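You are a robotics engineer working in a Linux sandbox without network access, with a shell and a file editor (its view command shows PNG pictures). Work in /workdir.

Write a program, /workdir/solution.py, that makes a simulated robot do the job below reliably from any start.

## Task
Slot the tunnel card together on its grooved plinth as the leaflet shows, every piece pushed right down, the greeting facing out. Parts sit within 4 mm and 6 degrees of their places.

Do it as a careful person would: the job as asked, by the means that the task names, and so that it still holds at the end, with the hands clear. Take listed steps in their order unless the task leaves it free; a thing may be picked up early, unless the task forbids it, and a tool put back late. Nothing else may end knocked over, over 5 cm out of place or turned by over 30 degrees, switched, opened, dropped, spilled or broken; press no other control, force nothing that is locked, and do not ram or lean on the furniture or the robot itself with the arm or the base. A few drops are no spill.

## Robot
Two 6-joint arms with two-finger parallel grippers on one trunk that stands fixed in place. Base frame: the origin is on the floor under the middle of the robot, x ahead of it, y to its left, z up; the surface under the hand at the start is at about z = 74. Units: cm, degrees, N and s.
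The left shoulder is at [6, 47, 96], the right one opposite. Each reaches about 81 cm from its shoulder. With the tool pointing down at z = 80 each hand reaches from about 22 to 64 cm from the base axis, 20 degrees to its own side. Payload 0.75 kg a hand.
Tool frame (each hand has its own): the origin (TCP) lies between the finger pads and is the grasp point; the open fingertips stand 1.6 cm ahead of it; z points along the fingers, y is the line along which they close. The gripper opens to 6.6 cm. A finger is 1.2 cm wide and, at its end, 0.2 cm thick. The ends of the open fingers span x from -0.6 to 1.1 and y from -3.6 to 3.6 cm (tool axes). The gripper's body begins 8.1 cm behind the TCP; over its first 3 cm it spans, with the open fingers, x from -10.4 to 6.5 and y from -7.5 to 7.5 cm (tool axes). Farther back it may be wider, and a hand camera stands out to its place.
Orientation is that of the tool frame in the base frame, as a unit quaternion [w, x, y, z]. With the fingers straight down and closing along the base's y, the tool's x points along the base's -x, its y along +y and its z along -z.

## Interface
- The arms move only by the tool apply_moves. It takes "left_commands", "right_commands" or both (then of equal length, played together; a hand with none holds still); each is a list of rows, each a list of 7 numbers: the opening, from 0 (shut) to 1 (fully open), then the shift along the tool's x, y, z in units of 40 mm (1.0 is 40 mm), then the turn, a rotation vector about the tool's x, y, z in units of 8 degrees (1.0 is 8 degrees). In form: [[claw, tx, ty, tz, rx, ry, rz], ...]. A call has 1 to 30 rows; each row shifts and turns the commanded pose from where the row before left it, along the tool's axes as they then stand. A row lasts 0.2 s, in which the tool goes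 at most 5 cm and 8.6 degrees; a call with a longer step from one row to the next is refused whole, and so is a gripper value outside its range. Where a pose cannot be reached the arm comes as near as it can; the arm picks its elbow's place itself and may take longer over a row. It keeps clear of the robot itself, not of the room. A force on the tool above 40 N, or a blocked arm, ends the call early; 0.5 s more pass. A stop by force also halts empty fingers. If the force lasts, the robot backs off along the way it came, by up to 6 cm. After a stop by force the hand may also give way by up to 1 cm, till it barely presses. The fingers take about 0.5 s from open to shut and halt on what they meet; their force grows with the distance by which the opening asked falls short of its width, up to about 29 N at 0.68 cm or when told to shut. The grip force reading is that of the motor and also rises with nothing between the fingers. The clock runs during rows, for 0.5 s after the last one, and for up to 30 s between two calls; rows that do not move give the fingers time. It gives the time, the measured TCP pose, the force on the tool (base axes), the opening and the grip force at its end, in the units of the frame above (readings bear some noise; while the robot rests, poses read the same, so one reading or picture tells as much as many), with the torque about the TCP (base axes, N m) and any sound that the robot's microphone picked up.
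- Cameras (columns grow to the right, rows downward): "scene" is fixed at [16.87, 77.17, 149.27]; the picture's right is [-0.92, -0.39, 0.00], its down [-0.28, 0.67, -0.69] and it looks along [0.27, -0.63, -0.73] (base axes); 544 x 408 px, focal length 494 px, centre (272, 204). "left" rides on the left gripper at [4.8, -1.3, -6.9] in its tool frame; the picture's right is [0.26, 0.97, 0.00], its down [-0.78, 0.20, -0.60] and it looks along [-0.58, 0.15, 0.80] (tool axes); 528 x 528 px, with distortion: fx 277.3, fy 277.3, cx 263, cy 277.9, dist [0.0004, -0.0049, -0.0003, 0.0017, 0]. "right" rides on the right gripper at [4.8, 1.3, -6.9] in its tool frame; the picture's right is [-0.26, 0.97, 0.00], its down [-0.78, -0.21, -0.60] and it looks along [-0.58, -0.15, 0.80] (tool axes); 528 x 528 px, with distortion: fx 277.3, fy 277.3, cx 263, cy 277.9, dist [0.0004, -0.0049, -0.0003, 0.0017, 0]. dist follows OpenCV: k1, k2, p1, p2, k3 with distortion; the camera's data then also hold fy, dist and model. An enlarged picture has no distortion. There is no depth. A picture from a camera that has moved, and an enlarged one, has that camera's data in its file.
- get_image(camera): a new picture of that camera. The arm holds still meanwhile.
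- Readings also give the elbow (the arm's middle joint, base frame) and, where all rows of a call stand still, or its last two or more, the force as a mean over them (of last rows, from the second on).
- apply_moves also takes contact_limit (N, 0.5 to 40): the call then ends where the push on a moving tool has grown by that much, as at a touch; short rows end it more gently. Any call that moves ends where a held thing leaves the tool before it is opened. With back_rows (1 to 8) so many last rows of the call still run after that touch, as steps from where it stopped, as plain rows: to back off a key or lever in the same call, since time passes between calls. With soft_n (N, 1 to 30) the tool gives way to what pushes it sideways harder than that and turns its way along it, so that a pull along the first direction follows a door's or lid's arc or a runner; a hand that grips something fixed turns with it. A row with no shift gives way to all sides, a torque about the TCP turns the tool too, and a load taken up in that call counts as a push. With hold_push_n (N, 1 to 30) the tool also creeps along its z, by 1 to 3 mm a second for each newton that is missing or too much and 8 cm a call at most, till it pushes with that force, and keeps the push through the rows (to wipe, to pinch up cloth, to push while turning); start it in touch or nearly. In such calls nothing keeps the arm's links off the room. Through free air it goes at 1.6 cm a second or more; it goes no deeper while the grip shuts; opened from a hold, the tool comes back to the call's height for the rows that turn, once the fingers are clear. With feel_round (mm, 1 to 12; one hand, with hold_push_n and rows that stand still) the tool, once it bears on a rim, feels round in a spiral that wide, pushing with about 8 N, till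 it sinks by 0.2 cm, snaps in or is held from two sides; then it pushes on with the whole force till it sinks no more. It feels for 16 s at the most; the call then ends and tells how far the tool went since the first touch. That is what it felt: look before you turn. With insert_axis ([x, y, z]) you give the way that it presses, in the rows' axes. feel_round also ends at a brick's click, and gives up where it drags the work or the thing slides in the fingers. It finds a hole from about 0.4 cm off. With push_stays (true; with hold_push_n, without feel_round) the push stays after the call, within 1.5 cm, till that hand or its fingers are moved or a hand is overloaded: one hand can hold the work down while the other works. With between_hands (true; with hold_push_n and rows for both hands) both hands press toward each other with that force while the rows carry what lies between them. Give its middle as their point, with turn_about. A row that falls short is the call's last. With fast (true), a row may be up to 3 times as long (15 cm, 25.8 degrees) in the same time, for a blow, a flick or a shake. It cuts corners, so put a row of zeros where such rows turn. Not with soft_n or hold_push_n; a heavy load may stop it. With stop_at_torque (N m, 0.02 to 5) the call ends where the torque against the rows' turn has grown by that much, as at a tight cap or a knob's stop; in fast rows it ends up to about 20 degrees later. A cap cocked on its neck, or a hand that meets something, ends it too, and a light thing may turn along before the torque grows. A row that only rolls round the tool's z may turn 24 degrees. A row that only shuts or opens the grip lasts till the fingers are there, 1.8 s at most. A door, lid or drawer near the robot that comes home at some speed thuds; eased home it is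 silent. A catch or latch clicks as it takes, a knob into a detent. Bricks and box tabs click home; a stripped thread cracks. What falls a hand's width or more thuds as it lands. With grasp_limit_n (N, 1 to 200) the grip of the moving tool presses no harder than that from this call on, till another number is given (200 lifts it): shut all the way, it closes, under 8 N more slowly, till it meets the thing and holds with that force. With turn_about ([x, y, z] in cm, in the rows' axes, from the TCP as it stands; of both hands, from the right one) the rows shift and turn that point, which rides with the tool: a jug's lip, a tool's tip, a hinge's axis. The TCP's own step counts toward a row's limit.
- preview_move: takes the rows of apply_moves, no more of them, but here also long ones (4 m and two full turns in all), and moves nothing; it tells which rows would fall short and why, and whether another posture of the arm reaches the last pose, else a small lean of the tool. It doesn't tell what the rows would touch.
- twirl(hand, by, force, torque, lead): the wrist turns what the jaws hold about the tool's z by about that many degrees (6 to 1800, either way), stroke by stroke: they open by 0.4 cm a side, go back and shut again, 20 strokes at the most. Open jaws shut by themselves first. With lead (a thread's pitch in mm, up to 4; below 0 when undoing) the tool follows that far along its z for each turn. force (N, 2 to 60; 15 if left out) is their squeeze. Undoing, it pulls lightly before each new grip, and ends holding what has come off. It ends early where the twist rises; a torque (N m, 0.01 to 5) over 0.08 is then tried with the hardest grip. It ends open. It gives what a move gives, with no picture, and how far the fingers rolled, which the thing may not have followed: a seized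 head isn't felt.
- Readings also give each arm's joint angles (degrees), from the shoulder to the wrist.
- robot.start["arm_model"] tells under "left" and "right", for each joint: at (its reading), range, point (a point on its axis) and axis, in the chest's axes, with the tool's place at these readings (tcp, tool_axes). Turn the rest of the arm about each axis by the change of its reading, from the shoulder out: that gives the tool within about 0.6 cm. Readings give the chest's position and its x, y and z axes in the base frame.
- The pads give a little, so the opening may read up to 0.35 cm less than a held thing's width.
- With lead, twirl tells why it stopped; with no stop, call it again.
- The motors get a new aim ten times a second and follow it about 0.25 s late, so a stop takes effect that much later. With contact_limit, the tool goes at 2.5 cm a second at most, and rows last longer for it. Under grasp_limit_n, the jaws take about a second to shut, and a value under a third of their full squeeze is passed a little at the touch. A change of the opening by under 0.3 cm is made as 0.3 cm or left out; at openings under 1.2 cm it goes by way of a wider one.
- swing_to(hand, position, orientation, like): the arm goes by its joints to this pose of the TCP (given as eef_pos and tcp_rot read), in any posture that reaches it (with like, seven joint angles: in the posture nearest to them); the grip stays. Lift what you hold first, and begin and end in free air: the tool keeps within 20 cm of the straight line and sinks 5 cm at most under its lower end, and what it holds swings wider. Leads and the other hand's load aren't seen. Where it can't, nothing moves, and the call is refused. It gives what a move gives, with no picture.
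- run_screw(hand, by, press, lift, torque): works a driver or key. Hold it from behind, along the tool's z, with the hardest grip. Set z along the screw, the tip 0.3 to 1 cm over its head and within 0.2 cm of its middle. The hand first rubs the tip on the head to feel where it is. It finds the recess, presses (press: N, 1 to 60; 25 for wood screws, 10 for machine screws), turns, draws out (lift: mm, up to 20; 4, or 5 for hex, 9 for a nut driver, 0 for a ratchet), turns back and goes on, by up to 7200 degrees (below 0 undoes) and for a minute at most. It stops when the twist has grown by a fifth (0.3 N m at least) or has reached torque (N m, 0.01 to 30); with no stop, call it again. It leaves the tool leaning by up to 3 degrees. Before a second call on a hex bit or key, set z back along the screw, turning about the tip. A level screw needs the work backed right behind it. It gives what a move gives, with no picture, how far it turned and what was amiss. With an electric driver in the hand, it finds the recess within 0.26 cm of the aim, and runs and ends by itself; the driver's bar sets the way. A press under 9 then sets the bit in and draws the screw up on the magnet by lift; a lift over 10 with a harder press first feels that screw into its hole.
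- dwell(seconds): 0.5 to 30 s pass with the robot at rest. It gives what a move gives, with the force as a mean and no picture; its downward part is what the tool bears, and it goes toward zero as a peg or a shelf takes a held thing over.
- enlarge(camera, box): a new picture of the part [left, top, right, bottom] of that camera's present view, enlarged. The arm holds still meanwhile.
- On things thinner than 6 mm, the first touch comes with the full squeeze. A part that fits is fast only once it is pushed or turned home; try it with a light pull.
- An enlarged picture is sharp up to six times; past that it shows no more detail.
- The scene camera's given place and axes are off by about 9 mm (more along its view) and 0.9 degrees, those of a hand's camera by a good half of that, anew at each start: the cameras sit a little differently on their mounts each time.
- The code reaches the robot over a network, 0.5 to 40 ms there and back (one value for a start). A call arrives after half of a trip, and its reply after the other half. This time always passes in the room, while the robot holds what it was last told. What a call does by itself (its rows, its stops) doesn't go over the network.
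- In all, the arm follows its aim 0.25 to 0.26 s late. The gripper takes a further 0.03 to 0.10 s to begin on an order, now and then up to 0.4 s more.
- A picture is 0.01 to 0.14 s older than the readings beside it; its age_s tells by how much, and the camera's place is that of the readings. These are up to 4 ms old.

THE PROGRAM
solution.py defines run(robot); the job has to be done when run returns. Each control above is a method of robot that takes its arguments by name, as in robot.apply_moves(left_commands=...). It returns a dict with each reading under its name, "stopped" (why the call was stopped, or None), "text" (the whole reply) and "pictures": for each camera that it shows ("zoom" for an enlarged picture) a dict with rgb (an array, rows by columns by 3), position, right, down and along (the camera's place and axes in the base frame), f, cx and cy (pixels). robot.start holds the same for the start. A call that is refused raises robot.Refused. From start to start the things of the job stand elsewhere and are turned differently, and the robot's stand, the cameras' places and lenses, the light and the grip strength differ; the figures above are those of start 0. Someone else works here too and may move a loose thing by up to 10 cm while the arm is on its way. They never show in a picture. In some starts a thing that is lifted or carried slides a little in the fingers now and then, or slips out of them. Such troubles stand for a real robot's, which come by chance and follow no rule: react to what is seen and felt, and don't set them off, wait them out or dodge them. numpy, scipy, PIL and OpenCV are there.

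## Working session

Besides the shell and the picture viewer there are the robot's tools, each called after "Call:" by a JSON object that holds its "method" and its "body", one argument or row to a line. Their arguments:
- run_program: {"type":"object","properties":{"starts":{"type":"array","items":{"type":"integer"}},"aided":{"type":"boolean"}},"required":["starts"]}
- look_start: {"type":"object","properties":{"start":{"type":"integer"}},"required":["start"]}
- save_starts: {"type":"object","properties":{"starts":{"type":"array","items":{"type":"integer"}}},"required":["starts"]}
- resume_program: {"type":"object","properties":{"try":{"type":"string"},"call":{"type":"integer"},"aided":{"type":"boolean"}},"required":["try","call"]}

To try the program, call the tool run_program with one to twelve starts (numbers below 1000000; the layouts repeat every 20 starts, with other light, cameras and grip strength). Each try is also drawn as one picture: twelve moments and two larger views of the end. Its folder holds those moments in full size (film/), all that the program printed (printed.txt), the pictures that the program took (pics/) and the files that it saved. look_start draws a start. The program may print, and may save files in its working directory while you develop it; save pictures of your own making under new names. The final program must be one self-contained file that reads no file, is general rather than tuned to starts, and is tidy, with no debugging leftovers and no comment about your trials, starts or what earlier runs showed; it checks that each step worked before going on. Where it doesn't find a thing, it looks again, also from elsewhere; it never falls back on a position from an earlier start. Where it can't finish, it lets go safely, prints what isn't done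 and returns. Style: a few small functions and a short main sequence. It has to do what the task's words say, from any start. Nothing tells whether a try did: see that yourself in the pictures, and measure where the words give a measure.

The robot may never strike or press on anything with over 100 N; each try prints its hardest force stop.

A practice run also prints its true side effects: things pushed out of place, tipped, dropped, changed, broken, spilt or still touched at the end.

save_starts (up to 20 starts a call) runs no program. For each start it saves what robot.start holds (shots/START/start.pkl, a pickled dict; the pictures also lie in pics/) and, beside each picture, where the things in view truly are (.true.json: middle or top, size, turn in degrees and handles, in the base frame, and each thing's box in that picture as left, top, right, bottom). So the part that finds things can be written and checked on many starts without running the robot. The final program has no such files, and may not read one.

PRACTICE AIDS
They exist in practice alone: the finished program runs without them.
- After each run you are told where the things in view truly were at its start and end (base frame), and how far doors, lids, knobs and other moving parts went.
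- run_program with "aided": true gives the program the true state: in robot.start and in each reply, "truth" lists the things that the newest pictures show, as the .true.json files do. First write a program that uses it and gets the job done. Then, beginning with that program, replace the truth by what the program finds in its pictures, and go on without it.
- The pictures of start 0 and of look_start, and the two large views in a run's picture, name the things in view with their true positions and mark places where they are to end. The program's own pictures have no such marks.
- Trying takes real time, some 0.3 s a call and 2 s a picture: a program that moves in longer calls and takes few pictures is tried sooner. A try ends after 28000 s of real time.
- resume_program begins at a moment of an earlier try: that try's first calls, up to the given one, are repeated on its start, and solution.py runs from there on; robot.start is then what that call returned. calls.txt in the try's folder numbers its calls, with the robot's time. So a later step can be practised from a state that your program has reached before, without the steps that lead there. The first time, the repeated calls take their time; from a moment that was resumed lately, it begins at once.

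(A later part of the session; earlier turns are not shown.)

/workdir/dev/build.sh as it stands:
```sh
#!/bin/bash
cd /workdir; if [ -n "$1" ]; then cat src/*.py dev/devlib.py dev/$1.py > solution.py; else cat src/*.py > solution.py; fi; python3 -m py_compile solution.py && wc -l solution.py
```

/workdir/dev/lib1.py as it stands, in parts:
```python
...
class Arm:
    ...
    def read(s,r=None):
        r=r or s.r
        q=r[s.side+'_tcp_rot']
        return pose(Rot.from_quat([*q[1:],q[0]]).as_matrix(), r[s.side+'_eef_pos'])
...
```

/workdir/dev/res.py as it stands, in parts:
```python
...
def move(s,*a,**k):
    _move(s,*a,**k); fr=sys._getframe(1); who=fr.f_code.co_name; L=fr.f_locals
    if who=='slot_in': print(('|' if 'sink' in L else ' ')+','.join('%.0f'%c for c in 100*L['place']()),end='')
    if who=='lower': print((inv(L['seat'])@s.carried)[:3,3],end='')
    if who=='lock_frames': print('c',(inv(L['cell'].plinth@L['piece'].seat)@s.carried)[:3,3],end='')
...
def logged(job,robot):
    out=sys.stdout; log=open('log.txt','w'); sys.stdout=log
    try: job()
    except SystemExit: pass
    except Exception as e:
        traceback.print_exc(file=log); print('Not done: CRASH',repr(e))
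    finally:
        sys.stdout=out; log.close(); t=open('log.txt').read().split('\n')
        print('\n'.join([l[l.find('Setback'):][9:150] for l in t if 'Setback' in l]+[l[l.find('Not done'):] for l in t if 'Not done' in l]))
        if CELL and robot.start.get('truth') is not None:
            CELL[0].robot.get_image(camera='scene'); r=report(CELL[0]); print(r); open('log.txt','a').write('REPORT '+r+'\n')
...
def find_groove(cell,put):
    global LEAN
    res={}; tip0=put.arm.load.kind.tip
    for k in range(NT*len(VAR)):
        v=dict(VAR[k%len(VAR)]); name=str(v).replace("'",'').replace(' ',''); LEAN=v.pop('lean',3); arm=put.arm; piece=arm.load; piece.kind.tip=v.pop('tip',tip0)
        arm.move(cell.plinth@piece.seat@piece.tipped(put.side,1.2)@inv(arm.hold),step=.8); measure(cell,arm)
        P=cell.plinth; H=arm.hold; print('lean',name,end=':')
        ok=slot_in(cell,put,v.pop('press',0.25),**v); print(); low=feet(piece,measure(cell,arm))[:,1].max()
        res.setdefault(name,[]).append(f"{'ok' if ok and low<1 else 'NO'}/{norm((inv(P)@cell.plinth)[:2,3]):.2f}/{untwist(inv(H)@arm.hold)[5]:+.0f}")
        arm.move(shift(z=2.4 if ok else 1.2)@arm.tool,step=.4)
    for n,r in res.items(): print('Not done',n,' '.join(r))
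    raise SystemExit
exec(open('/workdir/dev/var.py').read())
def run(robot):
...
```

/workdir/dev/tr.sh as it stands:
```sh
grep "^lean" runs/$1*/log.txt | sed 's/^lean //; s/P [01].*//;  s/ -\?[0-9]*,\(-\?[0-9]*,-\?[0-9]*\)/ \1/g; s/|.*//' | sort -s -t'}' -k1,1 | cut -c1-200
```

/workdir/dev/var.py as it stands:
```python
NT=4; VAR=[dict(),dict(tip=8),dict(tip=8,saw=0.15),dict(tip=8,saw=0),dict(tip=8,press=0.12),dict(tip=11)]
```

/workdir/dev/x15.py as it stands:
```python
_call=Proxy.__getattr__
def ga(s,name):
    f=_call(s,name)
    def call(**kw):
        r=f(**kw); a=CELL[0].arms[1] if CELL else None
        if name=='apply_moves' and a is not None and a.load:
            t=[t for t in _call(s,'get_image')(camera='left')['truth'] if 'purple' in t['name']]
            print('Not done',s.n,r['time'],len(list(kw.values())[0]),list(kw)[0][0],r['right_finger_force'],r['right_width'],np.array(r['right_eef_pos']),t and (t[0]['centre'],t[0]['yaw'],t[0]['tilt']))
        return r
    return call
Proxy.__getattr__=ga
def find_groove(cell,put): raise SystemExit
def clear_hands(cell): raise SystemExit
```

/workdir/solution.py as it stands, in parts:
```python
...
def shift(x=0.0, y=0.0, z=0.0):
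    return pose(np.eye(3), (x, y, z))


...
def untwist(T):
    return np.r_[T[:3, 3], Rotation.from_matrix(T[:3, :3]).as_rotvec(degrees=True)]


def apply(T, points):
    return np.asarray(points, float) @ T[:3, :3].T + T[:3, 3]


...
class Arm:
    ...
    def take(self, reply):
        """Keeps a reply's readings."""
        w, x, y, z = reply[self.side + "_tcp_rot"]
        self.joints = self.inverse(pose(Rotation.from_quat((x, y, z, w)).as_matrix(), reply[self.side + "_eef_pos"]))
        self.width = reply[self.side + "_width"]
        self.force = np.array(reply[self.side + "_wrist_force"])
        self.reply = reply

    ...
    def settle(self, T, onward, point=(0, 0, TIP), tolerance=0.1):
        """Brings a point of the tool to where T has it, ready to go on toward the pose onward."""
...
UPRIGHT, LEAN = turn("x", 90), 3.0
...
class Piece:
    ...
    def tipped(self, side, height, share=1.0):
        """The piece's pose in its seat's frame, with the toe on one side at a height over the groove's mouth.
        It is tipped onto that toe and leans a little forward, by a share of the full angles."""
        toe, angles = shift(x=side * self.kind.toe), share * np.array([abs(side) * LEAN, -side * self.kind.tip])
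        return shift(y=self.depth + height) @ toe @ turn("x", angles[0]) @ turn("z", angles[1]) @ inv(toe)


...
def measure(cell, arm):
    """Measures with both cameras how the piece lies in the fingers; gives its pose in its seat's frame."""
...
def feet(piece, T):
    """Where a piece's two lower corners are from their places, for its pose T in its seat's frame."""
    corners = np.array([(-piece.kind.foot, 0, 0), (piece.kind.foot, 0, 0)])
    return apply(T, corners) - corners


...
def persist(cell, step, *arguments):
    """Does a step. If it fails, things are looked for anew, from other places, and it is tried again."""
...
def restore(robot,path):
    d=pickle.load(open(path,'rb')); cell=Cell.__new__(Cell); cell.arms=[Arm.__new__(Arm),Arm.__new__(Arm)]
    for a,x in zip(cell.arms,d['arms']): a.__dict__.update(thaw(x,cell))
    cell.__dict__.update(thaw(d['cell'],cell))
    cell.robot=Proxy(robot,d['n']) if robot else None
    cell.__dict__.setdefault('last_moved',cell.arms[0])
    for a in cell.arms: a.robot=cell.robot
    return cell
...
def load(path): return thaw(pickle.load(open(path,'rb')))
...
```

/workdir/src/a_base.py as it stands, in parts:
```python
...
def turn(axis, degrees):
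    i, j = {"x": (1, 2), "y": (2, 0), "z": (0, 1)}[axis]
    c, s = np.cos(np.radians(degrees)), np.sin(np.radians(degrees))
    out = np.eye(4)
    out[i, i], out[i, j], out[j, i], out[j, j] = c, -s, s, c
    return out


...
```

```bash
cd /workdir; cat > dev/mkany.sh <<'F'
#!/bin/bash
# usage: mkany.sh [N pieces] [extra file] -> solution.py that resumes from whichever checkpoint matches the robot's state
cd /workdir; cat dev/full.py > dev/res.py; [ -n "$2" ] && cat dev/$2.py >> dev/res.py; cat >> dev/res.py <<G
def run(robot):
    import glob
    def miss(f):
        d=pickle.load(open(f,'rb')); r=max((a['reply'] for a in d['arms']),key=lambda r:r['time'])
        return sum(norm(np.subtract(r[s+'_eef_pos'],robot.start[s+'_eef_pos'])) for s in ('left','right'))+abs(r['time']-robot.start['time'])/50
    f=min((f for f in glob.glob('/workdir/runs/*/ck_*.pkl') if int(f.split('/')[3][:3])>=39),key=miss); print(f[14:],round(miss(f),2))
    cell=restore(robot,f); PROXY[:]=[cell.robot]
    def job():
        try:
            for piece in [p for p in cell.pieces if p.state!='seated'][:${1:-1}]: persist(cell,seat,piece)
        except Trouble as t: print('Not done',t)
        persist(cell,withdraw)
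    logged(job,robot)
G
dev/build.sh res
F
chmod +x dev/mkany.sh
cat > dev/x14.py <<'F'
def slot_in(cell, put, press, saw=0.15, dz=0.1, grow=0.02, st=0.15):
    arm, piece = put.arm, put.arm.load
    seat, toe = cell.plinth @ piece.seat, np.array([put.side * piece.kind.toe, 0, 0])
    inward = np.clip(-0.2 * toe[0], -0.3, 0.3)
    lead = np.array([inward, 0, -0.3])

    def tool(height, share=1.0, aside=0.0):
        return seat @ shift(*lead) @ shift(aside) @ piece.tipped(put.side, height, share) @ inv(arm.hold)

    def place():
        return apply(inv(seat) @ arm.carried, toe) - toe - (0, piece.depth, 0)

    arm.settle(tool(0.3), tool(-0.5), apply(arm.hold, toe))
    arm.move(tool(-press), step=0.2)
    drop = -0.2
    while place()[1] > drop:
        along, height, ahead = place()
        if ahead > 0.6 or lead[2] > 1.3:
            return False
        drop = max(min(height, 0.03) - 0.1, -0.2) if ahead > -0.25 else -0.2
        press += np.clip(height-0.06, 0, 0.05) + grow
        lead += (0.4 * (inward - along), 0, dz)
        arm.move(tool(-press, aside=saw), tool(-press, aside=-saw), tool(-press), step=st)
    lead -= (0.6*inward, 0, 0.1)
    for share, sink in ((1, 0.1), (0.75, 0.2), (0.5, 0.3), (0.25, 0.35), (0, 0.4)):
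        lead -= 0.4 * place() * (1, 0, 1)
        arm.move(tool(-press - sink, share), step=0.2)
    return True
def find_groove(cell,put):
    global LEAN
    res={}; tip0=put.arm.load.kind.tip
    try:
      for k in range(NT*len(VAR)):
        v=dict(VAR[k%len(VAR)]); name=str(v).replace("'",'').replace(' ',''); LEAN=v.pop('lean',3); arm=put.arm; piece=arm.load; piece.kind.tip=v.pop('tip',tip0)
        arm.move(cell.plinth@piece.seat@piece.tipped(put.side,1.2)@inv(arm.hold),step=.8); measure(cell,arm)
        P=cell.plinth; H=arm.hold; print('lean',name,end=':')
        ok=slot_in(cell,put,v.pop('press',0.25),**v); print(); low=feet(piece,measure(cell,arm))[:,1].max()
        res.setdefault(name,[]).append(f"{'ok' if ok and low<1 else 'NO'}/{norm((inv(P)@cell.plinth)[:2,3]):.2f}/{untwist(inv(H)@arm.hold)[5]:+.0f}")
        arm.move(shift(z=2.4 if ok else 1.2)@arm.tool,step=.4)
    except Trouble as t: print('Not done',t)
    for n,r in res.items(): print('Not done',n,' '.join(r))
    raise SystemExit
exec(open('/workdir/dev/var.py').read())
F
echo "NT=3; VAR=[dict(lean=7,tip=8),dict(lean=3,tip=8),dict(lean=7,tip=5)]" > dev/var.py; dev/mkany.sh 1 x14
for r in 60 62 63 64 68 69 70 71; do echo $r $(grep -h "^== \(yell\|purp\|gree\|pink\|whit\)" runs/039_start$r/log.txt | grep -v greeting| awk '{print $2,$(NF-5),$NF}' | tr '\n' ';'); done
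```

```text
1662 solution.py
60 yellow l-5.1/-45h 139;purple r+5.1/+45c 176;green l-5.1/-45h 219;pink r+5.1/+55c 280;white l-5.1/-45h 330;
62 yellow l-5.1/-45h 97;purple r+5.1/+45c 139;green l-5.1/-45h 183;pink r+5.1/+45c 247;white l-5.1/-45h 291;
63 yellow l-5.1/-45h 167;purple l-5.1/-45h 225;green l-5.1/-45h 320;pink r+5.1/+55c 379;white l-5.1/-45h 425;
64 yellow l-5.1/-45h 98;purple r+5.1/+45c 136;green l-5.1/-45h 180;pink r+5.1/+45c 223;white l-5.1/-45h 293;
68 yellow l-5.1/-45h 113;purple l-5.1/-45h 154;green l-5.1/-45h 206;pink r+5.1/+55c 309;white l-5.1/-45h 374;
69 yellow l-5.1/-45h 91;purple r+5.1/+45c 128;green l-5.1/-45h 170;pink r+5.1/+45c 212;white l-5.1/-45h 255;
70 yellow l-5.1/-45h 116;purple r+5.1/+45c 153;green l-5.1/-45h 197;pink r+5.1/+45c 257;white l-5.1/-45h 352;
71 yellow l-5.1/-45h 116;purple r+5.1/+45c 159;green l-5.1/-45h 200;pink r+5.1/+45c 242;white l-5.1/-45h 307;
```

Call:
{"method": "resume_program", "body": {
  "try": "039_start62",
  "call": 97
}}

```text
start 62: the program ran to its end; ended at 518 s after 209 calls; force stops 0; side effects: layer back is still touched; picture: runs/054_start62/film.png
truly, at the start (base frame, cm): grooved plinth middle [41.8, 6.6, 76.3], turned -83.0 degrees; yellow back panel middle [46.5, 40.1, 80.7], turned -90.0 degrees; purple frame middle [37.3, -23.6, 80.7], turned -90.0 degrees; green frame middle [27.2, 39.9, 80.7], turned -90.0 degrees; pink frame middle [46.8, -23.5, 80.7], turned -90.0 degrees; white frame middle [36.7, 40.0, 80.7], turned -90.0 degrees; slotted strip middle [41.6, 25.0, 76.8], turned -90.0 degrees; slotted strip middle [32.1, 24.9, 76.8], turned -90.0 degrees; orange card butterfly middle [28.0, -20.9, 78.1], turned -90.0 degrees; blue card butterfly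 middle [27.9, -8.9, 78.1], turned -90.0 degrees; greeting plaque middle [39.9, -8.6, 76.9], turned -90.0 degrees; grey project board middle [36.8, 8.2, 75.1], turned -90.0 degrees; tunnel card leaflet middle [64.9, -1.5, 87.3], turned -84.0 degrees
truly, at the end (base frame, cm): grooved plinth middle [31.3, 6.3, 76.3], turned -86.0 degrees; yellow back panel middle [37.2, 6.9, 84.5], turned -86.0 degrees; purple frame middle [37.2, -23.6, 80.7], turned -90.0 degrees; green frame middle [27.2, 39.9, 80.7], turned -90.0 degrees; pink frame middle [46.7, -23.5, 80.7], turned -90.0 degrees; white frame middle [36.7, 40.0, 80.7], turned -90.0 degrees; slotted strip middle [41.6, 25.0, 76.8], turned -90.0 degrees; slotted strip middle [32.1, 24.9, 76.8], turned -90.0 degrees; blue card butterfly middle [27.9, -8.9, 78.1], turned -90.0 degrees; greeting plaque middle [39.9, -8.6, 76.9], turned -90.0 degrees; grey project board middle [36.8, 8.2, 75.1], turned -90.0 degrees; tunnel card leaflet middle [64.9, -1.5, 87.3], turned -84.0 degrees
039_start62/ck_yello.pkl 0.04
Not done {lean:7,tip:8} ok/0.15/-0 ok/0.04/+0 ok/0.10/+0
Not done {lean:3,tip:8} ok/0.37/-2 ok/0.11/-0 ok/0.11/+0
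Not done {lean:7,tip:5} ok/0.09/+0 ok/0.12/+0 ok/0.11/+0
```

Call:
{"method": "resume_program", "body": {
  "try": "039_start63",
  "call": 225
}}

```text
start 63: the program ran to its end; ended at 851 s after 230 calls; force stops 0; side effects: layer purple is still touched; picture: runs/055_start63/film.png
truly, at the start (base frame, cm): grooved plinth middle [33.7, 16.6, 76.3], turned -5.0 degrees; yellow back panel middle [48.0, 50.3, 80.7], turned -90.0 degrees; purple frame middle [38.2, -13.3, 80.7], turned -90.0 degrees; green frame middle [28.7, 50.3, 80.7], turned -90.0 degrees; pink frame middle [47.7, -13.3, 80.7], turned -90.0 degrees; white frame middle [38.2, 50.3, 80.7], turned -90.0 degrees; slotted strip middle [43.0, 35.3, 76.8], turned -90.0 degrees; slotted strip middle [33.5, 35.3, 76.8], turned -90.0 degrees; orange card butterfly middle [29.0, -10.5, 78.1], turned -90.0 degrees; blue card butterfly middle [29.0, 1.5, 78.1], turned -90.0 degrees; greeting plaque middle [41.0, 1.7, 76.9], turned -90.0 degrees; grey project board middle [38.0, 18.5, 75.1], turned -90.0 degrees; tunnel card leaflet middle [64.0, 17.3, 87.3], turned -91.0 degrees
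truly, at the end (base frame, cm): grooved plinth middle [30.7, 15.3, 76.3], turned -88.0 degrees; yellow back panel middle [36.5, 15.4, 81.9], turned -88.0 degrees; purple frame middle [33.2, 15.7, 84.8], turned -88.0 degrees; green frame middle [28.6, 50.4, 80.7], turned -90.0 degrees; pink frame middle [47.3, -13.3, 80.7], turned -90.0 degrees; white frame middle [38.1, 50.4, 80.7], turned -90.0 degrees; slotted strip middle [42.9, 35.3, 76.8], turned -90.0 degrees; slotted strip middle [33.4, 35.4, 76.8], turned -90.0 degrees; orange card butterfly middle [28.7, -10.4, 78.1], turned -90.0 degrees; blue card butterfly middle [28.8, 1.6, 78.1], turned -90.0 degrees; greeting plaque middle [40.8, 1.8, 76.9], turned -90.0 degrees; grey project board middle [37.8, 18.6, 75.1], turned -90.0 degrees; tunnel card leaflet middle [64.0, 17.3, 87.3], turned -91.0 degrees
039_start63/ck_purpl.pkl 0.05
Not done {lean:7,tip:8} NO/0.01/-2 ok/0.12/-1 NO/0.01/-4
Not done {lean:3,tip:8} ok/0.10/-1 NO/0.01/-1 NO/0.05/-1
Not done {lean:7,tip:5} NO/0.00/-1 NO/0.01/-2 NO/0.01/-2
```

Call:
{"method": "resume_program", "body": {
  "try": "039_start68",
  "call": 206
}}

```text
start 68: the program ran to its end; ended at 788 s after 241 calls; force stops 0; side effects: layer green is still touched; picture: runs/056_start68/film.png
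truly, at the start (base frame, cm): grooved plinth middle [40.8, 12.0, 76.3], turned -173.0 degrees; yellow back panel middle [46.8, 45.0, 80.7], turned -90.0 degrees; purple frame middle [36.9, -18.5, 80.7], turned -90.0 degrees; green frame middle [27.5, 45.1, 80.7], turned -90.0 degrees; pink frame middle [46.4, -18.6, 80.7], turned -90.0 degrees; white frame middle [37.0, 45.1, 80.7], turned -90.0 degrees; slotted strip middle [41.8, 30.0, 76.8], turned -90.0 degrees; slotted strip middle [32.3, 30.1, 76.8], turned -90.0 degrees; orange card butterfly middle [27.7, -15.7, 78.1], turned -90.0 degrees; blue card butterfly middle [27.7, -3.7, 78.1], turned -90.0 degrees; greeting plaque middle [39.7, -3.6, 76.9], turned -90.0 degrees; grey project board middle [36.8, 13.3, 75.1], turned -90.0 degrees; tunnel card leaflet middle [64.4, 13.5, 87.3], turned -85.0 degrees
truly, at the end (base frame, cm): grooved plinth middle [30.2, 12.6, 76.3], turned -88.0 degrees; yellow back panel middle [36.2, 12.7, 81.9], turned -88.0 degrees; purple frame middle [34.0, 12.7, 81.9], turned -89.0 degrees; green frame middle [31.9, 12.6, 84.6], turned -89.0 degrees; pink frame middle [45.8, -18.4, 80.7], turned -91.0 degrees; white frame middle [36.9, 45.3, 80.7], turned -91.0 degrees; slotted strip middle [41.6, 30.2, 76.8], turned -91.0 degrees; slotted strip middle [32.1, 30.3, 76.8], turned -91.0 degrees; blue card butterfly middle [27.3, -3.4, 78.1], turned -91.0 degrees; greeting plaque middle [39.3, -3.3, 76.9], turned -91.0 degrees; grey project board middle [36.5, 13.5, 75.1], turned -91.0 degrees; tunnel card leaflet middle [64.4, 13.5, 87.3], turned -85.0 degrees
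039_start68/ck_green.pkl 0.03
Not done {lean:7,tip:8} ok/0.32/-0 NO/0.49/-2 ok/0.08/-0
Not done {lean:3,tip:8} NO/0.04/-0 ok/0.14/-0 ok/0.18/-0
Not done {lean:7,tip:5} NO/0.19/-0 ok/0.05/-0 ok/0.21/-1
```

Call:
{"method": "resume_program", "body": {
  "try": "039_start70",
  "call": 257
}}

```text
start 70: the program ran to its end; ended at 865 s after 243 calls; force stops 0; side effects: layer pink is still touched; picture: runs/057_start70/film.png
truly, at the start (base frame, cm): grooved plinth middle [45.2, 19.2, 76.3], turned -10.0 degrees; yellow back panel middle [51.5, 50.9, 80.7], turned -91.0 degrees; purple frame middle [40.1, -12.4, 80.7], turned -91.0 degrees; green frame middle [32.3, 51.4, 80.7], turned -91.0 degrees; pink frame middle [49.6, -12.7, 80.7], turned -91.0 degrees; white frame middle [41.7, 51.2, 80.7], turned -91.0 degrees; slotted strip middle [46.2, 36.0, 76.8], turned -91.0 degrees; slotted strip middle [36.7, 36.3, 76.8], turned -91.0 degrees; orange card butterfly middle [31.0, -9.4, 78.1], turned -91.0 degrees; blue card butterfly middle [31.3, 2.6, 78.1], turned -91.0 degrees; greeting plaque middle [43.3, 2.5, 76.9], turned -91.0 degrees; grey project board middle [40.7, 19.4, 75.1], turned -91.0 degrees; tunnel card leaflet middle [71.6, 13.6, 87.3], turned -93.0 degrees
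truly, at the end (base frame, cm): grooved plinth middle [35.5, 15.2, 76.3], turned -92.0 degrees; yellow back panel middle [41.5, 15.0, 81.9], turned -92.0 degrees; purple frame middle [39.3, 15.1, 81.9], turned -92.0 degrees; green frame middle [37.5, 15.2, 81.9], turned -92.0 degrees; pink frame middle [34.0, 14.7, 84.1], turned -91.0 degrees; white frame middle [41.6, 51.2, 80.7], turned -91.0 degrees; slotted strip middle [46.1, 36.0, 76.8], turned -91.0 degrees; slotted strip middle [36.6, 36.3, 76.8], turned -91.0 degrees; orange card butterfly middle [31.0, -9.4, 78.1], turned -91.0 degrees; blue card butterfly middle [31.3, 2.6, 78.1], turned -91.0 degrees; greeting plaque middle [43.3, 2.5, 76.9], turned -91.0 degrees; grey project board middle [40.7, 19.4, 75.1], turned -91.0 degrees; tunnel card leaflet middle [71.6, 13.6, 87.3], turned -93.0 degrees
052_start70/ck_pink.pkl 0.05
Not done {lean:7,tip:8} ok/0.08/-0 ok/0.12/-1 ok/0.15/-1
Not done {lean:3,tip:8} NO/0.01/-1 ok/0.11/-0 ok/0.13/-0
Not done {lean:7,tip:5} ok/0.09/-0 NO/0.01/+0 NO/0.01/+0
```

```bash
cd /workdir; for r in 054 055 056 057; do echo == $r; bash dev/tr.sh $r; done; sed -n 1,12p runs/055*/log.txt | cut -c1-420
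```

```text
== 054
{lean:3,tip:8}: 2,-45 4,-51 3,-40 -2,-17 -2,-14 0,-8 -13,12
{lean:3,tip:8}: 1,-44 3,-34 0,-27 2,-11 -16,2
{lean:3,tip:8}: 2,-26 2,-32 2,-22 1,-11 -9,-4
{lean:7,tip:5}: 3,-51 1,-38 1,-26 -9,-6 -20,-3
{lean:7,tip:5}: 4,-32 2,-26 5,-41 1,-21 3,-13 -27,6
{lean:7,tip:5}: 3,-20 2,-25 2,-17 2,-21 -1,-4 -26,5
{lean:7,tip:8}: 8,-33 10,-37 5,-30 5,-22 -17,-3
{lean:7,tip:8}: 4,-26 8,-41 2,-32 1,-16 -7,-3 -29,7
{lean:7,tip:8}: 5,-43 5,-40 5,-28 5,-30 3,-13 -17,-0
== 055
{lean:3,tip:8}: 4,-30 14,-42 -0,-27 4,-11 2,-1 18,-19 -14,4
{lean:3,tip:8}: -1,-33 -1,-36 -2,-25 6,-24 8,-1 10,-1 -2,5 8,9 -2,25 3,35 2,43 2,52 2,65
{lean:3,tip:8}: -1,-30 -1,-35 5,-38 1,-11 -6,0 -7,5 -6,9 -8,17 -6,18 0,34 1,47 -1,53 1,65
{lean:7,tip:5}: 0,-34 -0,-37 9,-36 4,-21 1,-12 -8,-2 -4,-2 6,10 7,9 -1,24 3,31 3,34 -0,46 1,62
{lean:7,tip:5}: -1,-31 -2,-29 3,-29 5,-15 5,-9 6,-13 6,3 2,10 5,20 -3,32 -2,40 -3,41 -4,58 -4,68
{lean:7,tip:5}: 0,-32 0,-38 5,-33 5,-19 7,-26 3,-10 4,3 -1,9 2,15 2,26 -2,24 -4,44 0,53 -2,61
{lean:7,tip:8}: 3,-37 12,-36 5,-26 1,-20 4,-7 10,-7 1,13 10,13 -1,20 13,11 -0,26 2,41 3,48 3,57 0,73
{lean:7,tip:8}: 2,-26 1,-26 -4,-16 4,-5 11,-7 -10,10
{lean:7,tip:8}: 4,-38 4,-41 5,-36 1,-15 6,-10 1,3 11,6 3,13 11,5 1,23 5,41 3,49 2,52 2,70
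== 056
{lean:3,tip:8}: 4,-47 5,-30 11,-27 4,-16 10,-25 2,13 0,19 11,20 4,25 4,33 3,50 3,57 10,51 3,65
{lean:3,tip:8}: 6,-44 6,-40 14,-34 4,-12 8,-19 2,7 -3,8 -16,27
{lean:3,tip:8}: 6,-46 7,-41 11,-40 3,-36 5,-21 3,-5 6,-4 5,1 -11,26
{lean:7,tip:5}: 4,-38 4,-40 7,-32 11,-20 1,-9 -5,2 -9,9 -3,11 -9,20 -4,25 4,49 4,54 3,60
{lean:7,tip:5}: 5,-44 5,-48 3,-38 5,-36 4,-28 7,-16 0,5 -12,14
{lean:7,tip:5}: 4,-47 4,-28 8,-47 7,-38 4,-18 3,2 -12,12
{lean:7,tip:8}: 6,-44 4,-36 12,-28 4,-28 16,-22 3,-0 15,-6 -0,0 -1,23 -4,26 -5,33 -16,50
{lean:7,tip:8}: 6,-42 9,-35 5,-18 9,-3 13,-5 4,4 -2,7 -6,15 -10,24 -15,25 -4,42 -7,44 -16,61
{lean:7,tip:8}: 5,-40 11,-52 7,-35 4,-33 4,-21 4,-4 5,-13 -10,10
== 057
{lean:3,tip:8}: 6,-29 6,-30 6,-30 4,-23 7,-19 7,-7 6,-4 6,-1 6,12 -1,19 -28,27
{lean:3,tip:8}: 9,-27 17,-50 9,-42 11,-35 9,-29 9,-27 8,-22 8,-14 8,-8 10,-1 -1,28 -63,29
{lean:3,tip:8}: 8,-32 16,-51 6,-44 10,-35 9,-33 6,-23 8,-2 5,12 5,12 5,26 -40,28
{lean:7,tip:5}: 7,-21 10,-39 8,-31 6,-23 4,-9 6,-2 5,0 4,14 -7,20
{lean:7,tip:5}: 5,-30 5,-24 6,-20 5,-11 2,-9 6,-0 4,7 4,22 4,30 4,42 3,47 3,51 4,62
{lean:7,tip:5}: 9,-33 7,-26 10,-22 10,-15 8,-8 8,7 6,10 6,26 8,32 8,37 9,44 7,56 8,59 9,66
{lean:7,tip:8}: 9,-21 11,-30 11,-32 19,-11 11,-5 11,-1 9,4 9,9 -19,18
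{lean:7,tip:8}: 6,-27 6,-33 7,-24 9,-29 6,-18 6,-13 6,-6 6,-3 3,16 -32,20
{lean:7,tip:8}: 5,-28 5,-25 4,-29 4,-20 4,-8 4,-4 5,6 5,5 -5,18 -29,22
CHECKPOINT purpl 225

== purple frame waiting l-5.1/-45h l-5.1/-45h 0.26 -1 0 225
L 0.97 [ 0.05  0.1  -0.03  0.13  0.01  0.01]
L 0.81 [-0.   -0.   -0.03  3.86 -0.03  0.04]
closed [ 0.03 -0.03 -0.01] 0.15 235
P 0.93 [-0.14 -0.18 -0.26] P 0.86 [ 0.02  0.03 -0.  ] 0.68 0.68 0.68 d [-0.04 -0.02  0.    0.01  0.1   1.15] at [0.32 3.3  0.01 3.44 0.24 6.74] 244
P 0.86 [ 0.   -0.    0.01] 0.77 0.76 0.76 d [-0.01 -0.01  0.    0.03 -0.09  0.04] at [ 0.08  3.93 -0.26  8.08  0.23  8.61] 248
lean {lean:7,tip:8}: 42,3,-37 38,12,-36 34,5,-26 28,1,-20 38,4,-7 32,10,-7 28,1,13 35,10,13 31,-1,20 40,13,11 33,-0,26 20,2,41 31,3,48 32,3,57 31,0,73
P 0.86 [ 0.01 -0.01 -0.01] 0.73 0.73 0.73 d [ 0.01 -0.02 -0.    0.46  0.01 -1.81] at [-0.08  1.93  0.76  8.09 -0.1   6.85] 269
P 0.86 [ 0.   -0.01  0.01] 0.75 0.75 0.74 d [-0.03  0.03  0.   -0.44  0.06  0.04] at [-0.2   3.28  0.23  2.16 -0.11  8.13] 274
lean {lean:3,tip:8}: 36,4,-30 40,14,-42 27,-0,-27 26,4,-11 29,2,-1 32,18,-19 28,-14,4|14,-22,3|4,-29,6|3,-40,6|-4,-45,-2|-3,-54,-0
```

```bash
cd /workdir; python3 - <<'F'
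s=open('dev/x14.py').read()
new='''def slot_in(cell, put, press, dz=0.1, grow=0.01, rows=2, far=0.8):
    arm, piece = put.arm, put.arm.load
    seat, toe = cell.plinth @ piece.seat, np.array([put.side * piece.kind.toe, 0, 0])
    inward = np.clip(-0.2 * toe[0], -0.2, 0.2)
    lead = np.array([inward, 0, 0])
    lever = apply(inv(arm.hold) @ turn("z", 1) @ arm.hold, toe)[2]

    def tool(height, ahead=0.0, share=1.0):
        return seat @ shift(*lead) @ piece.tipped(put.side, height, share) @ inv(arm.hold) @ turn("z", ahead / lever)

    def place():
        return apply(inv(seat) @ arm.carried, toe) - toe - (0, piece.depth, 0)

    arm.settle(tool(0.3, -0.3), tool(-0.5, -0.3), apply(arm.hold, toe))
    arm.move(tool(-press, -0.3), step=0.2)
    ahead, top = -0.3, place()[1]
    while place()[1] > max(min(top, 0.03) - 0.12, -0.25):
        if ahead > far:
            return False
        top = place()[1] if place()[2] < -0.15 else top
        press += np.clip(place()[1]-0.08, 0, 0.05) + grow
        arm.move(*(tool(-press, ahead+dz*(k+1)/rows) for k in range(rows)), step=0.15)
        ahead += dz
    lead += (-0.6*inward, 0, 0.5*place()[2]-(place()[2]-ahead))
    for share, sink in ((1, 0.1), (0.75, 0.2), (0.5, 0.3), (0.25, 0.35), (0, 0.4)):
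        arm.move(tool(-press - sink, 0, share), step=0.2)
        lead -= 0.4 * place() * (1, 0, 1)
    return True
'''
open('dev/x15.py','w').write(new+s[s.index('def find_groove'):])
F
echo "NT=3; VAR=[dict(lean=7,tip=8),dict(lean=3,tip=8),dict(lean=7,tip=8,press=0.4)]" > dev/var.py; dev/mkany.sh 1 x15
```

```text
1662 solution.py
```

Call:
{"method": "resume_program", "body": {
  "try": "039_start63",
  "call": 225
}}

```text
start 63: the program ran to its end; ended at 808 s after 257 calls; force stops 0; side effects: layer purple is still touched; picture: runs/058_start63/film.png
truly, at the start (base frame, cm): grooved plinth middle [33.7, 16.6, 76.3], turned -5.0 degrees; yellow back panel middle [48.0, 50.3, 80.7], turned -90.0 degrees; purple frame middle [38.2, -13.3, 80.7], turned -90.0 degrees; green frame middle [28.7, 50.3, 80.7], turned -90.0 degrees; pink frame middle [47.7, -13.3, 80.7], turned -90.0 degrees; white frame middle [38.2, 50.3, 80.7], turned -90.0 degrees; slotted strip middle [43.0, 35.3, 76.8], turned -90.0 degrees; slotted strip middle [33.5, 35.3, 76.8], turned -90.0 degrees; orange card butterfly middle [29.0, -10.5, 78.1], turned -90.0 degrees; blue card butterfly middle [29.0, 1.5, 78.1], turned -90.0 degrees; greeting plaque middle [41.0, 1.7, 76.9], turned -90.0 degrees; grey project board middle [38.0, 18.5, 75.1], turned -90.0 degrees; tunnel card leaflet middle [64.0, 17.3, 87.3], turned -91.0 degrees
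truly, at the end (base frame, cm): grooved plinth middle [29.3, 16.2, 76.3], turned -83.0 degrees; yellow back panel middle [34.8, 16.8, 81.9], turned -83.0 degrees; purple frame middle [33.2, 16.9, 84.6], turned -83.0 degrees; green frame middle [28.6, 50.4, 80.7], turned -90.0 degrees; pink frame middle [47.3, -13.3, 80.7], turned -90.0 degrees; white frame middle [38.1, 50.4, 80.7], turned -90.0 degrees; slotted strip middle [42.9, 35.3, 76.8], turned -90.0 degrees; slotted strip middle [33.4, 35.4, 76.8], turned -90.0 degrees; orange card butterfly middle [28.7, -10.4, 78.1], turned -90.0 degrees; blue card butterfly middle [28.7, 1.6, 78.1], turned -90.0 degrees; greeting plaque middle [40.7, 1.8, 76.9], turned -90.0 degrees; grey project board middle [37.8, 18.6, 75.1], turned -90.0 degrees; tunnel card leaflet middle [64.0, 17.3, 87.3], turned -91.0 degrees
055_start63/ck_purpl.pkl 0.04
Not done {lean:7,tip:8} ok/0.15/-0 ok/0.14/-0 ok/0.25/-0
Not done {lean:3,tip:8} NO/0.18/-1 ok/0.22/-0 ok/0.12/-0
Not done {lean:7,tip:8,press:0.4} NO/0.02/-1 ok/0.23/-0 ok/0.33/-1
```

Call:
{"method": "resume_program", "body": {
  "try": "039_start70",
  "call": 257
}}

```text
start 70: the program ran to its end; ended at 836 s after 100 calls; force stops 0; side effects: none; picture: runs/059_start70/film.png
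truly, at the start (base frame, cm): grooved plinth middle [45.2, 19.2, 76.3], turned -10.0 degrees; yellow back panel middle [51.5, 50.9, 80.7], turned -91.0 degrees; purple frame middle [40.1, -12.4, 80.7], turned -91.0 degrees; green frame middle [32.3, 51.4, 80.7], turned -91.0 degrees; pink frame middle [49.6, -12.7, 80.7], turned -91.0 degrees; white frame middle [41.7, 51.2, 80.7], turned -91.0 degrees; slotted strip middle [46.2, 36.0, 76.8], turned -91.0 degrees; slotted strip middle [36.7, 36.3, 76.8], turned -91.0 degrees; orange card butterfly middle [31.0, -9.4, 78.1], turned -91.0 degrees; blue card butterfly middle [31.3, 2.6, 78.1], turned -91.0 degrees; greeting plaque middle [43.3, 2.5, 76.9], turned -91.0 degrees; grey project board middle [40.7, 19.4, 75.1], turned -91.0 degrees; tunnel card leaflet middle [71.6, 13.6, 87.3], turned -93.0 degrees
truly, at the end (base frame, cm): grooved plinth middle [36.0, 16.8, 76.3], turned -92.0 degrees; yellow back panel middle [42.0, 16.6, 81.9], turned -92.0 degrees; purple frame middle [39.8, 16.8, 81.9], turned -92.0 degrees; green frame middle [37.9, 16.8, 81.9], turned -92.0 degrees; pink frame middle [40.4, -24.9, 75.3], turned -99.0 degrees; white frame middle [41.6, 51.2, 80.7], turned -91.0 degrees; slotted strip middle [46.1, 36.0, 76.8], turned -91.0 degrees; slotted strip middle [36.6, 36.3, 76.8], turned -91.0 degrees; orange card butterfly middle [31.0, -9.4, 78.1], turned -91.0 degrees; blue card butterfly middle [31.3, 2.6, 78.1], turned -91.0 degrees; greeting plaque middle [43.3, 2.5, 76.9], turned -91.0 degrees; grey project board middle [40.7, 19.4, 75.1], turned -91.0 degrees
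052_start70/ck_pink.pkl 0.05
the right arm was held up: stopped in row 6 (right hand): the held thing left the tool; the commanded pose is now the measured one.
the pink frame is not in its holder.
the pink frame is not in its holder.
the pink frame is not in its holder.
the pink frame is not in its holder.
the pink frame is not in its holder.
Not done too many setbacks
```

```bash
cd /workdir; for r in 058 059; do echo == $r; bash dev/tr.sh $r; done
```

```text
== 058
{lean:3,tip:8}: 1,-38 -0,-30 1,-26 1,-20 1,-15 0,0 1,2 -4,15 1,11 1,19 1,26 1,34 1,40
{lean:3,tip:8}: -0,-34 -1,-27 -1,-20 -2,-9 -2,-8 -1,-6 -2,6 -2,16 -2,24 -2,30 -2,38 -11,52 -21,56
{lean:3,tip:8}: 3,-40 2,-39 1,-23 1,-23 -0,-15 0,-11 -1,7 -0,8 -2,23 -1,19 -1,26 -17,42
{lean:7,tip:8}: 6,-34 6,-33 4,-23 2,-9 2,-5 1,3 1,8 -1,11 -1,21 1,19 -1,29 -18,53
{lean:7,tip:8}: 1,-37 1,-34 -1,-14 -2,-3 -3,4 -4,7 -3,10 -6,27 -21,37
{lean:7,tip:8}: 4,-35 3,-27 2,-20 1,-14 -0,-9 -2,4 -3,12 -3,14 -4,27 -5,37 -5,45 -24,71
{lean:7,tip:8,press:0.4}: 2,-47 2,-41 2,-35 1,-33 -1,-18 -2,-11 -3,-2 -3,3 -2,7 -2,13 -5,21 -6,29 -4,25
{lean:7,tip:8,press:0.4}: 5,-31 1,-20 1,-13 1,-9 0,-1 -4,16 -2,16 0,22 -1,31 -29,48
{lean:7,tip:8,press:0.4}: -0,-35 -2,-13 -3,-4 -4,3 -4,9 -6,14 -4,14 -5,29 -6,37 -6,44 -30,70
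== 059
```

```bash
cd /workdir; sed -i 's/far=0.8/far=1.3/; s/lead += (-0.6\*inward, 0, 0.5\*place()\[2\]-(place()\[2\]-ahead))/lead += (-0.6*inward, 0, 0.1)/' dev/x15.py; echo "NT=3; VAR=[dict(lean=7,tip=8),dict(lean=4,tip=8,press=0.17,grow=0.005),dict(lean=7,tip=8,press=0.17,grow=0.005)]" > dev/var.py; dev/mkany.sh 1 x15
```

```text
1662 solution.py
```

Call:
{"method": "resume_program", "body": {
  "try": "039_start68",
  "call": 206
}}

```text
start 68: the program ran to its end; ended at 773 s after 288 calls; force stops 0; side effects: layer green is still touched; picture: runs/060_start68/film.png
truly, at the start (base frame, cm): grooved plinth middle [40.8, 12.0, 76.3], turned -173.0 degrees; yellow back panel middle [46.8, 45.0, 80.7], turned -90.0 degrees; purple frame middle [36.9, -18.5, 80.7], turned -90.0 degrees; green frame middle [27.5, 45.1, 80.7], turned -90.0 degrees; pink frame middle [46.4, -18.6, 80.7], turned -90.0 degrees; white frame middle [37.0, 45.1, 80.7], turned -90.0 degrees; slotted strip middle [41.8, 30.0, 76.8], turned -90.0 degrees; slotted strip middle [32.3, 30.1, 76.8], turned -90.0 degrees; orange card butterfly middle [27.7, -15.7, 78.1], turned -90.0 degrees; blue card butterfly middle [27.7, -3.7, 78.1], turned -90.0 degrees; greeting plaque middle [39.7, -3.6, 76.9], turned -90.0 degrees; grey project board middle [36.8, 13.3, 75.1], turned -90.0 degrees; tunnel card leaflet middle [64.4, 13.5, 87.3], turned -85.0 degrees
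truly, at the end (base frame, cm): grooved plinth middle [30.0, 11.6, 76.3], turned -89.0 degrees; yellow back panel middle [35.8, 11.7, 81.9], turned -89.0 degrees; purple frame middle [33.8, 11.7, 81.9], turned -89.0 degrees; green frame middle [32.0, 11.7, 85.0], turned -89.0 degrees; pink frame middle [45.8, -18.4, 80.7], turned -91.0 degrees; white frame middle [36.9, 45.3, 80.7], turned -91.0 degrees; slotted strip middle [41.6, 30.2, 76.8], turned -91.0 degrees; slotted strip middle [32.1, 30.3, 76.8], turned -91.0 degrees; orange card butterfly middle [27.2, -15.4, 78.1], turned -91.0 degrees; blue card butterfly middle [27.3, -3.4, 78.1], turned -91.0 degrees; greeting plaque middle [39.3, -3.3, 76.9], turned -91.0 degrees; grey project board middle [36.5, 13.5, 75.1], turned -91.0 degrees; tunnel card leaflet middle [64.4, 13.5, 87.3], turned -85.0 degrees
039_start68/ck_green.pkl 0.04
Not done {lean:7,tip:8} NO/0.18/+0 ok/0.10/+0 ok/0.15/+0
Not done {lean:4,tip:8,press:0.17,grow:0.005} ok/0.09/-0 ok/0.11/+1 ok/0.11/+1
Not done {lean:7,tip:8,press:0.17,grow:0.005} ok/0.14/-0 ok/0.07/+0 ok/0.10/+0
```

Call:
{"method": "resume_program", "body": {
  "try": "039_start70",
  "call": 257
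}}

```text
start 70: the program ran to its end; ended at 867 s after 308 calls; force stops 0; side effects: layer pink is still touched; picture: runs/061_start70/film.png
truly, at the start (base frame, cm): grooved plinth middle [45.2, 19.2, 76.3], turned -10.0 degrees; yellow back panel middle [51.5, 50.9, 80.7], turned -91.0 degrees; purple frame middle [40.1, -12.4, 80.7], turned -91.0 degrees; green frame middle [32.3, 51.4, 80.7], turned -91.0 degrees; pink frame middle [49.6, -12.7, 80.7], turned -91.0 degrees; white frame middle [41.7, 51.2, 80.7], turned -91.0 degrees; slotted strip middle [46.2, 36.0, 76.8], turned -91.0 degrees; slotted strip middle [36.7, 36.3, 76.8], turned -91.0 degrees; orange card butterfly middle [31.0, -9.4, 78.1], turned -91.0 degrees; blue card butterfly middle [31.3, 2.6, 78.1], turned -91.0 degrees; greeting plaque middle [43.3, 2.5, 76.9], turned -91.0 degrees; grey project board middle [40.7, 19.4, 75.1], turned -91.0 degrees; tunnel card leaflet middle [71.6, 13.6, 87.3], turned -93.0 degrees
truly, at the end (base frame, cm): grooved plinth middle [35.7, 16.5, 76.3], turned -91.0 degrees; yellow back panel middle [41.7, 16.3, 81.9], turned -91.0 degrees; purple frame middle [39.5, 16.5, 81.9], turned -91.0 degrees; green frame middle [37.8, 16.5, 81.9], turned -91.0 degrees; pink frame middle [35.6, 16.4, 84.1], turned -91.0 degrees; white frame middle [41.6, 51.2, 80.7], turned -91.0 degrees; slotted strip middle [46.1, 36.0, 76.8], turned -91.0 degrees; slotted strip middle [36.6, 36.3, 76.8], turned -91.0 degrees; orange card butterfly middle [31.0, -9.4, 78.1], turned -91.0 degrees; blue card butterfly middle [31.3, 2.6, 78.1], turned -91.0 degrees; greeting plaque middle [43.3, 2.5, 76.9], turned -91.0 degrees; grey project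 board middle [40.7, 19.4, 75.1], turned -91.0 degrees; tunnel card leaflet middle [71.6, 13.6, 87.3], turned -93.0 degrees
052_start70/ck_pink.pkl 0.05
Not done {lean:7,tip:8} NO/0.16/-1 NO/0.07/-1 ok/0.05/-1
Not done {lean:4,tip:8,press:0.17,grow:0.005} NO/0.10/-0 ok/0.11/-0 NO/0.06/-0
Not done {lean:7,tip:8,press:0.17,grow:0.005} NO/0.05/-1 NO/0.10/-1 ok/0.06/-1
```

Call:
{"method": "resume_program", "body": {
  "try": "039_start67",
  "call": 515
}}

```text
start 67: the program ran to its end; ended at 1088 s after 54 calls; force stops 0; side effects: greeting is still touched; picture: runs/062_start67/film.png
truly, at the start (base frame, cm): grooved plinth middle [40.5, 17.9, 76.3], turned 170.0 degrees; yellow back panel middle [51.4, 51.0, 80.7], turned -91.0 degrees; purple frame middle [40.9, -12.5, 80.7], turned -91.0 degrees; green frame middle [32.1, 51.2, 80.7], turned -91.0 degrees; pink frame middle [50.4, -12.6, 80.7], turned -91.0 degrees; white frame middle [41.6, 51.1, 80.7], turned -91.0 degrees; slotted strip middle [46.3, 36.1, 76.8], turned -91.0 degrees; slotted strip middle [36.8, 36.2, 76.8], turned -91.0 degrees; orange card butterfly middle [31.8, -9.6, 78.1], turned -91.0 degrees; blue card butterfly middle [31.9, 2.4, 78.1], turned -91.0 degrees; greeting plaque middle [43.9, 2.5, 76.9], turned -91.0 degrees; grey project board middle [41.1, 19.3, 75.1], turned -91.0 degrees; tunnel card leaflet middle [72.5, 14.6, 87.3], turned -97.0 degrees
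truly, at the end (base frame, cm): grooved plinth middle [32.7, 16.6, 76.3], turned -89.0 degrees; yellow back panel middle [38.7, 16.8, 81.9], turned -89.0 degrees; purple frame middle [36.7, 16.7, 81.9], turned -89.0 degrees; green frame middle [34.7, 16.7, 81.9], turned -89.0 degrees; pink frame middle [32.7, 16.6, 81.9], turned -89.0 degrees; white frame middle [30.7, 16.6, 81.9], turned -89.0 degrees; slotted strip middle [35.0, 11.5, 87.3], turned -179.0 degrees; slotted strip middle [34.8, 21.8, 87.3], turned 1.0 degrees; orange card butterfly middle [28.2, 21.8, 79.3], turned -89.0 degrees; blue card butterfly middle [28.6, 11.2, 79.3], turned -88.0 degrees; greeting plaque middle [28.2, 15.8, 81.1], turned -93.0 degrees; grey project board middle [41.0, 19.3, 75.1], turned -91.0 degrees; tunnel card leaflet middle [72.5, 14.6, 87.3], turned -97.0 degrees
043_start67/ck_greet.pkl 0.07
Not done the plinth is not where it was
Not done {lean:7,tip:8} NO/0.51/+0
```

Call:
{"method": "resume_program", "body": {
  "try": "039_start67",
  "call": 411
}}

```text
start 67: the program ran to its end; ended at 929 s after 30 calls; force stops 0; side effects: fly orange is still touched; picture: runs/063_start67/film.png
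truly, at the start (base frame, cm): grooved plinth middle [40.5, 17.9, 76.3], turned 170.0 degrees; yellow back panel middle [51.4, 51.0, 80.7], turned -91.0 degrees; purple frame middle [40.9, -12.5, 80.7], turned -91.0 degrees; green frame middle [32.1, 51.2, 80.7], turned -91.0 degrees; pink frame middle [50.4, -12.6, 80.7], turned -91.0 degrees; white frame middle [41.6, 51.1, 80.7], turned -91.0 degrees; slotted strip middle [46.3, 36.1, 76.8], turned -91.0 degrees; slotted strip middle [36.8, 36.2, 76.8], turned -91.0 degrees; orange card butterfly middle [31.8, -9.6, 78.1], turned -91.0 degrees; blue card butterfly middle [31.9, 2.4, 78.1], turned -91.0 degrees; greeting plaque middle [43.9, 2.5, 76.9], turned -91.0 degrees; grey project board middle [41.1, 19.3, 75.1], turned -91.0 degrees; tunnel card leaflet middle [72.5, 14.6, 87.3], turned -97.0 degrees
truly, at the end (base frame, cm): grooved plinth middle [34.7, 15.8, 76.3], turned -89.0 degrees; yellow back panel middle [40.5, 15.9, 81.9], turned -89.0 degrees; purple frame middle [38.5, 15.9, 81.9], turned -89.0 degrees; green frame middle [36.5, 15.9, 81.9], turned -89.0 degrees; pink frame middle [34.5, 15.8, 81.9], turned -89.0 degrees; white frame middle [32.5, 15.8, 81.9], turned -89.0 degrees; slotted strip middle [36.6, 10.7, 87.3], turned -179.0 degrees; slotted strip middle [36.4, 21.0, 87.3], turned 1.0 degrees; orange card butterfly middle [30.3, 21.4, 80.8], turned -93.0 degrees; blue card butterfly middle [31.7, 2.4, 78.1], turned -91.0 degrees; greeting plaque middle [43.7, 2.4, 76.9], turned -91.0 degrees; grey project board middle [41.0, 19.3, 75.1], turned -91.0 degrees; tunnel card leaflet middle [72.5, 14.6, 87.3], turned -97.0 degrees
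046_start67/ck_orang.pkl 0.03
Not done the left arm does not reach [29.6 23.9 83.2]
```

```bash
cd /workdir; for r in 060 061 062 063; do echo == $r; bash dev/tr.sh $r; done
```

```text
== 060
{lean:4,tip:8,press:0.17,grow:0.005}: 4,-43 3,-39 3,-29 2,-23 2,-20 0,-7 -2,3 -2,6 0,10 -0,18 -0,28 1,31 -0,36 0,49 -5,68 -9,86 -10,97 -12,108
{lean:4,tip:8,press:0.17,grow:0.005}: 3,-35 3,-34 0,-17 1,-18 -1,0 -0,-2 -1,12 -2,22 -1,33 -1,34 1,38 0,50 1,57 -1,65 -11,83
{lean:4,tip:8,press:0.17,grow:0.005}: 3,-45 1,-34 1,-29 1,-25 0,-15 -0,-6 0,-2 1,5 1,11 2,16 2,28 1,34 2,39 -9,60 -16,83
{lean:7,tip:8}: 7,-43 9,-42 5,-23 6,-22 4,-13 4,-6 1,-5 2,-1 1,6 -1,18 1,19 2,19 2,27 1,38 1,46 1,50 -9,65 -8,69
{lean:7,tip:8}: 6,-38 5,-34 4,-31 3,-19 2,-14 0,-3 1,-6 -1,14 -1,17 0,18 -1,34 -3,38 -3,47 -3,57 2,56 2,60 -14,76
{lean:7,tip:8}: 4,-47 0,-29 1,-31 -1,-16 -1,-9 -2,2 -3,9 -4,16 -5,24 -3,25 -4,38 -3,35 -4,51 -2,45 -3,55 -3,71 -13,85 -15,94
{lean:7,tip:8,press:0.17,grow:0.005}: 5,-26 2,-15 2,-7 3,-4 5,-2 2,15 1,19 1,29 0,30 -1,47 -10,55
{lean:7,tip:8,press:0.17,grow:0.005}: 2,-8 2,-19 -3,7 -4,14 -5,25 -6,31 -7,38 -20,47
{lean:7,tip:8,press:0.17,grow:0.005}: 4,-40 2,-25 2,-15 2,-7 1,-2 -1,11 -10,24 -16,38
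== 061
{lean:4,tip:8,press:0.17,grow:0.005}: 7,-31 6,-20 5,-13 5,-9 6,-1 5,6 4,14 6,21 6,30 0,38 -6,40 -8,48 -9,56
{lean:4,tip:8,press:0.17,grow:0.005}: 23,-28 10,-19 10,-11 10,-5 11,3 11,6 10,14 10,15 10,18 11,25 10,30 9,35 10,40 -2,51 -4,61 -6,67 -9,81 -12,88
{lean:4,tip:8,press:0.17,grow:0.005}: 8,-23 7,-18 6,-6 7,-8 4,-3 4,1 6,8 5,11 5,17 6,22 6,27 6,33 7,42 -4,60 -7,67 -9,75 -9,95 -11,103
{lean:7,tip:8}: 11,-28 10,-23 7,-11 6,-5 6,-7 4,-2 7,-1 6,5 6,9 4,17 3,29 2,36 6,39 6,49 5,55 -7,56 -10,62
{lean:7,tip:8}: 11,-33 11,-30 7,-13 6,-8 6,-2 6,-5 7,-5 7,-3 5,8 7,14 5,25 5,29 5,36 4,50 -4,63 -7,55 -10,62
{lean:7,tip:8}: 11,-26 9,-18 9,-16 6,-16 6,-8 7,-4 7,-1 10,3 9,7 8,21 8,32 -11,42
{lean:7,tip:8,press:0.17,grow:0.005}: 10,-33 9,-31 6,-15 7,-17 7,-3 7,-5 5,3 7,3 6,8 7,13 6,19 3,31 4,34 6,42 6,46 -10,64
{lean:7,tip:8,press:0.17,grow:0.005}: 10,-27 10,-24 7,-8 7,-13 6,-4 7,-3 6,-1 7,-0 5,11 5,14 5,16 3,27 5,29 -5,45 -9,55 -10,71
{lean:7,tip:8,press:0.17,grow:0.005}: 7,-28 6,-28 5,-20 2,-6 3,-5 2,0 1,-2 1,3 3,4 3,9 5,25 -14,40
== 062
{lean:7,tip:8}: -0,-30 -1,-30 -2,-23 -2,-22 -3,-17 -3,-9 -4,-2 -7,11 -10,14 -11,17 -10,19 -12,22 -9,21 -10,26 -8,31 -8,37 -7,45 -7,57
== 063
{lean:7,tip:8}:
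```

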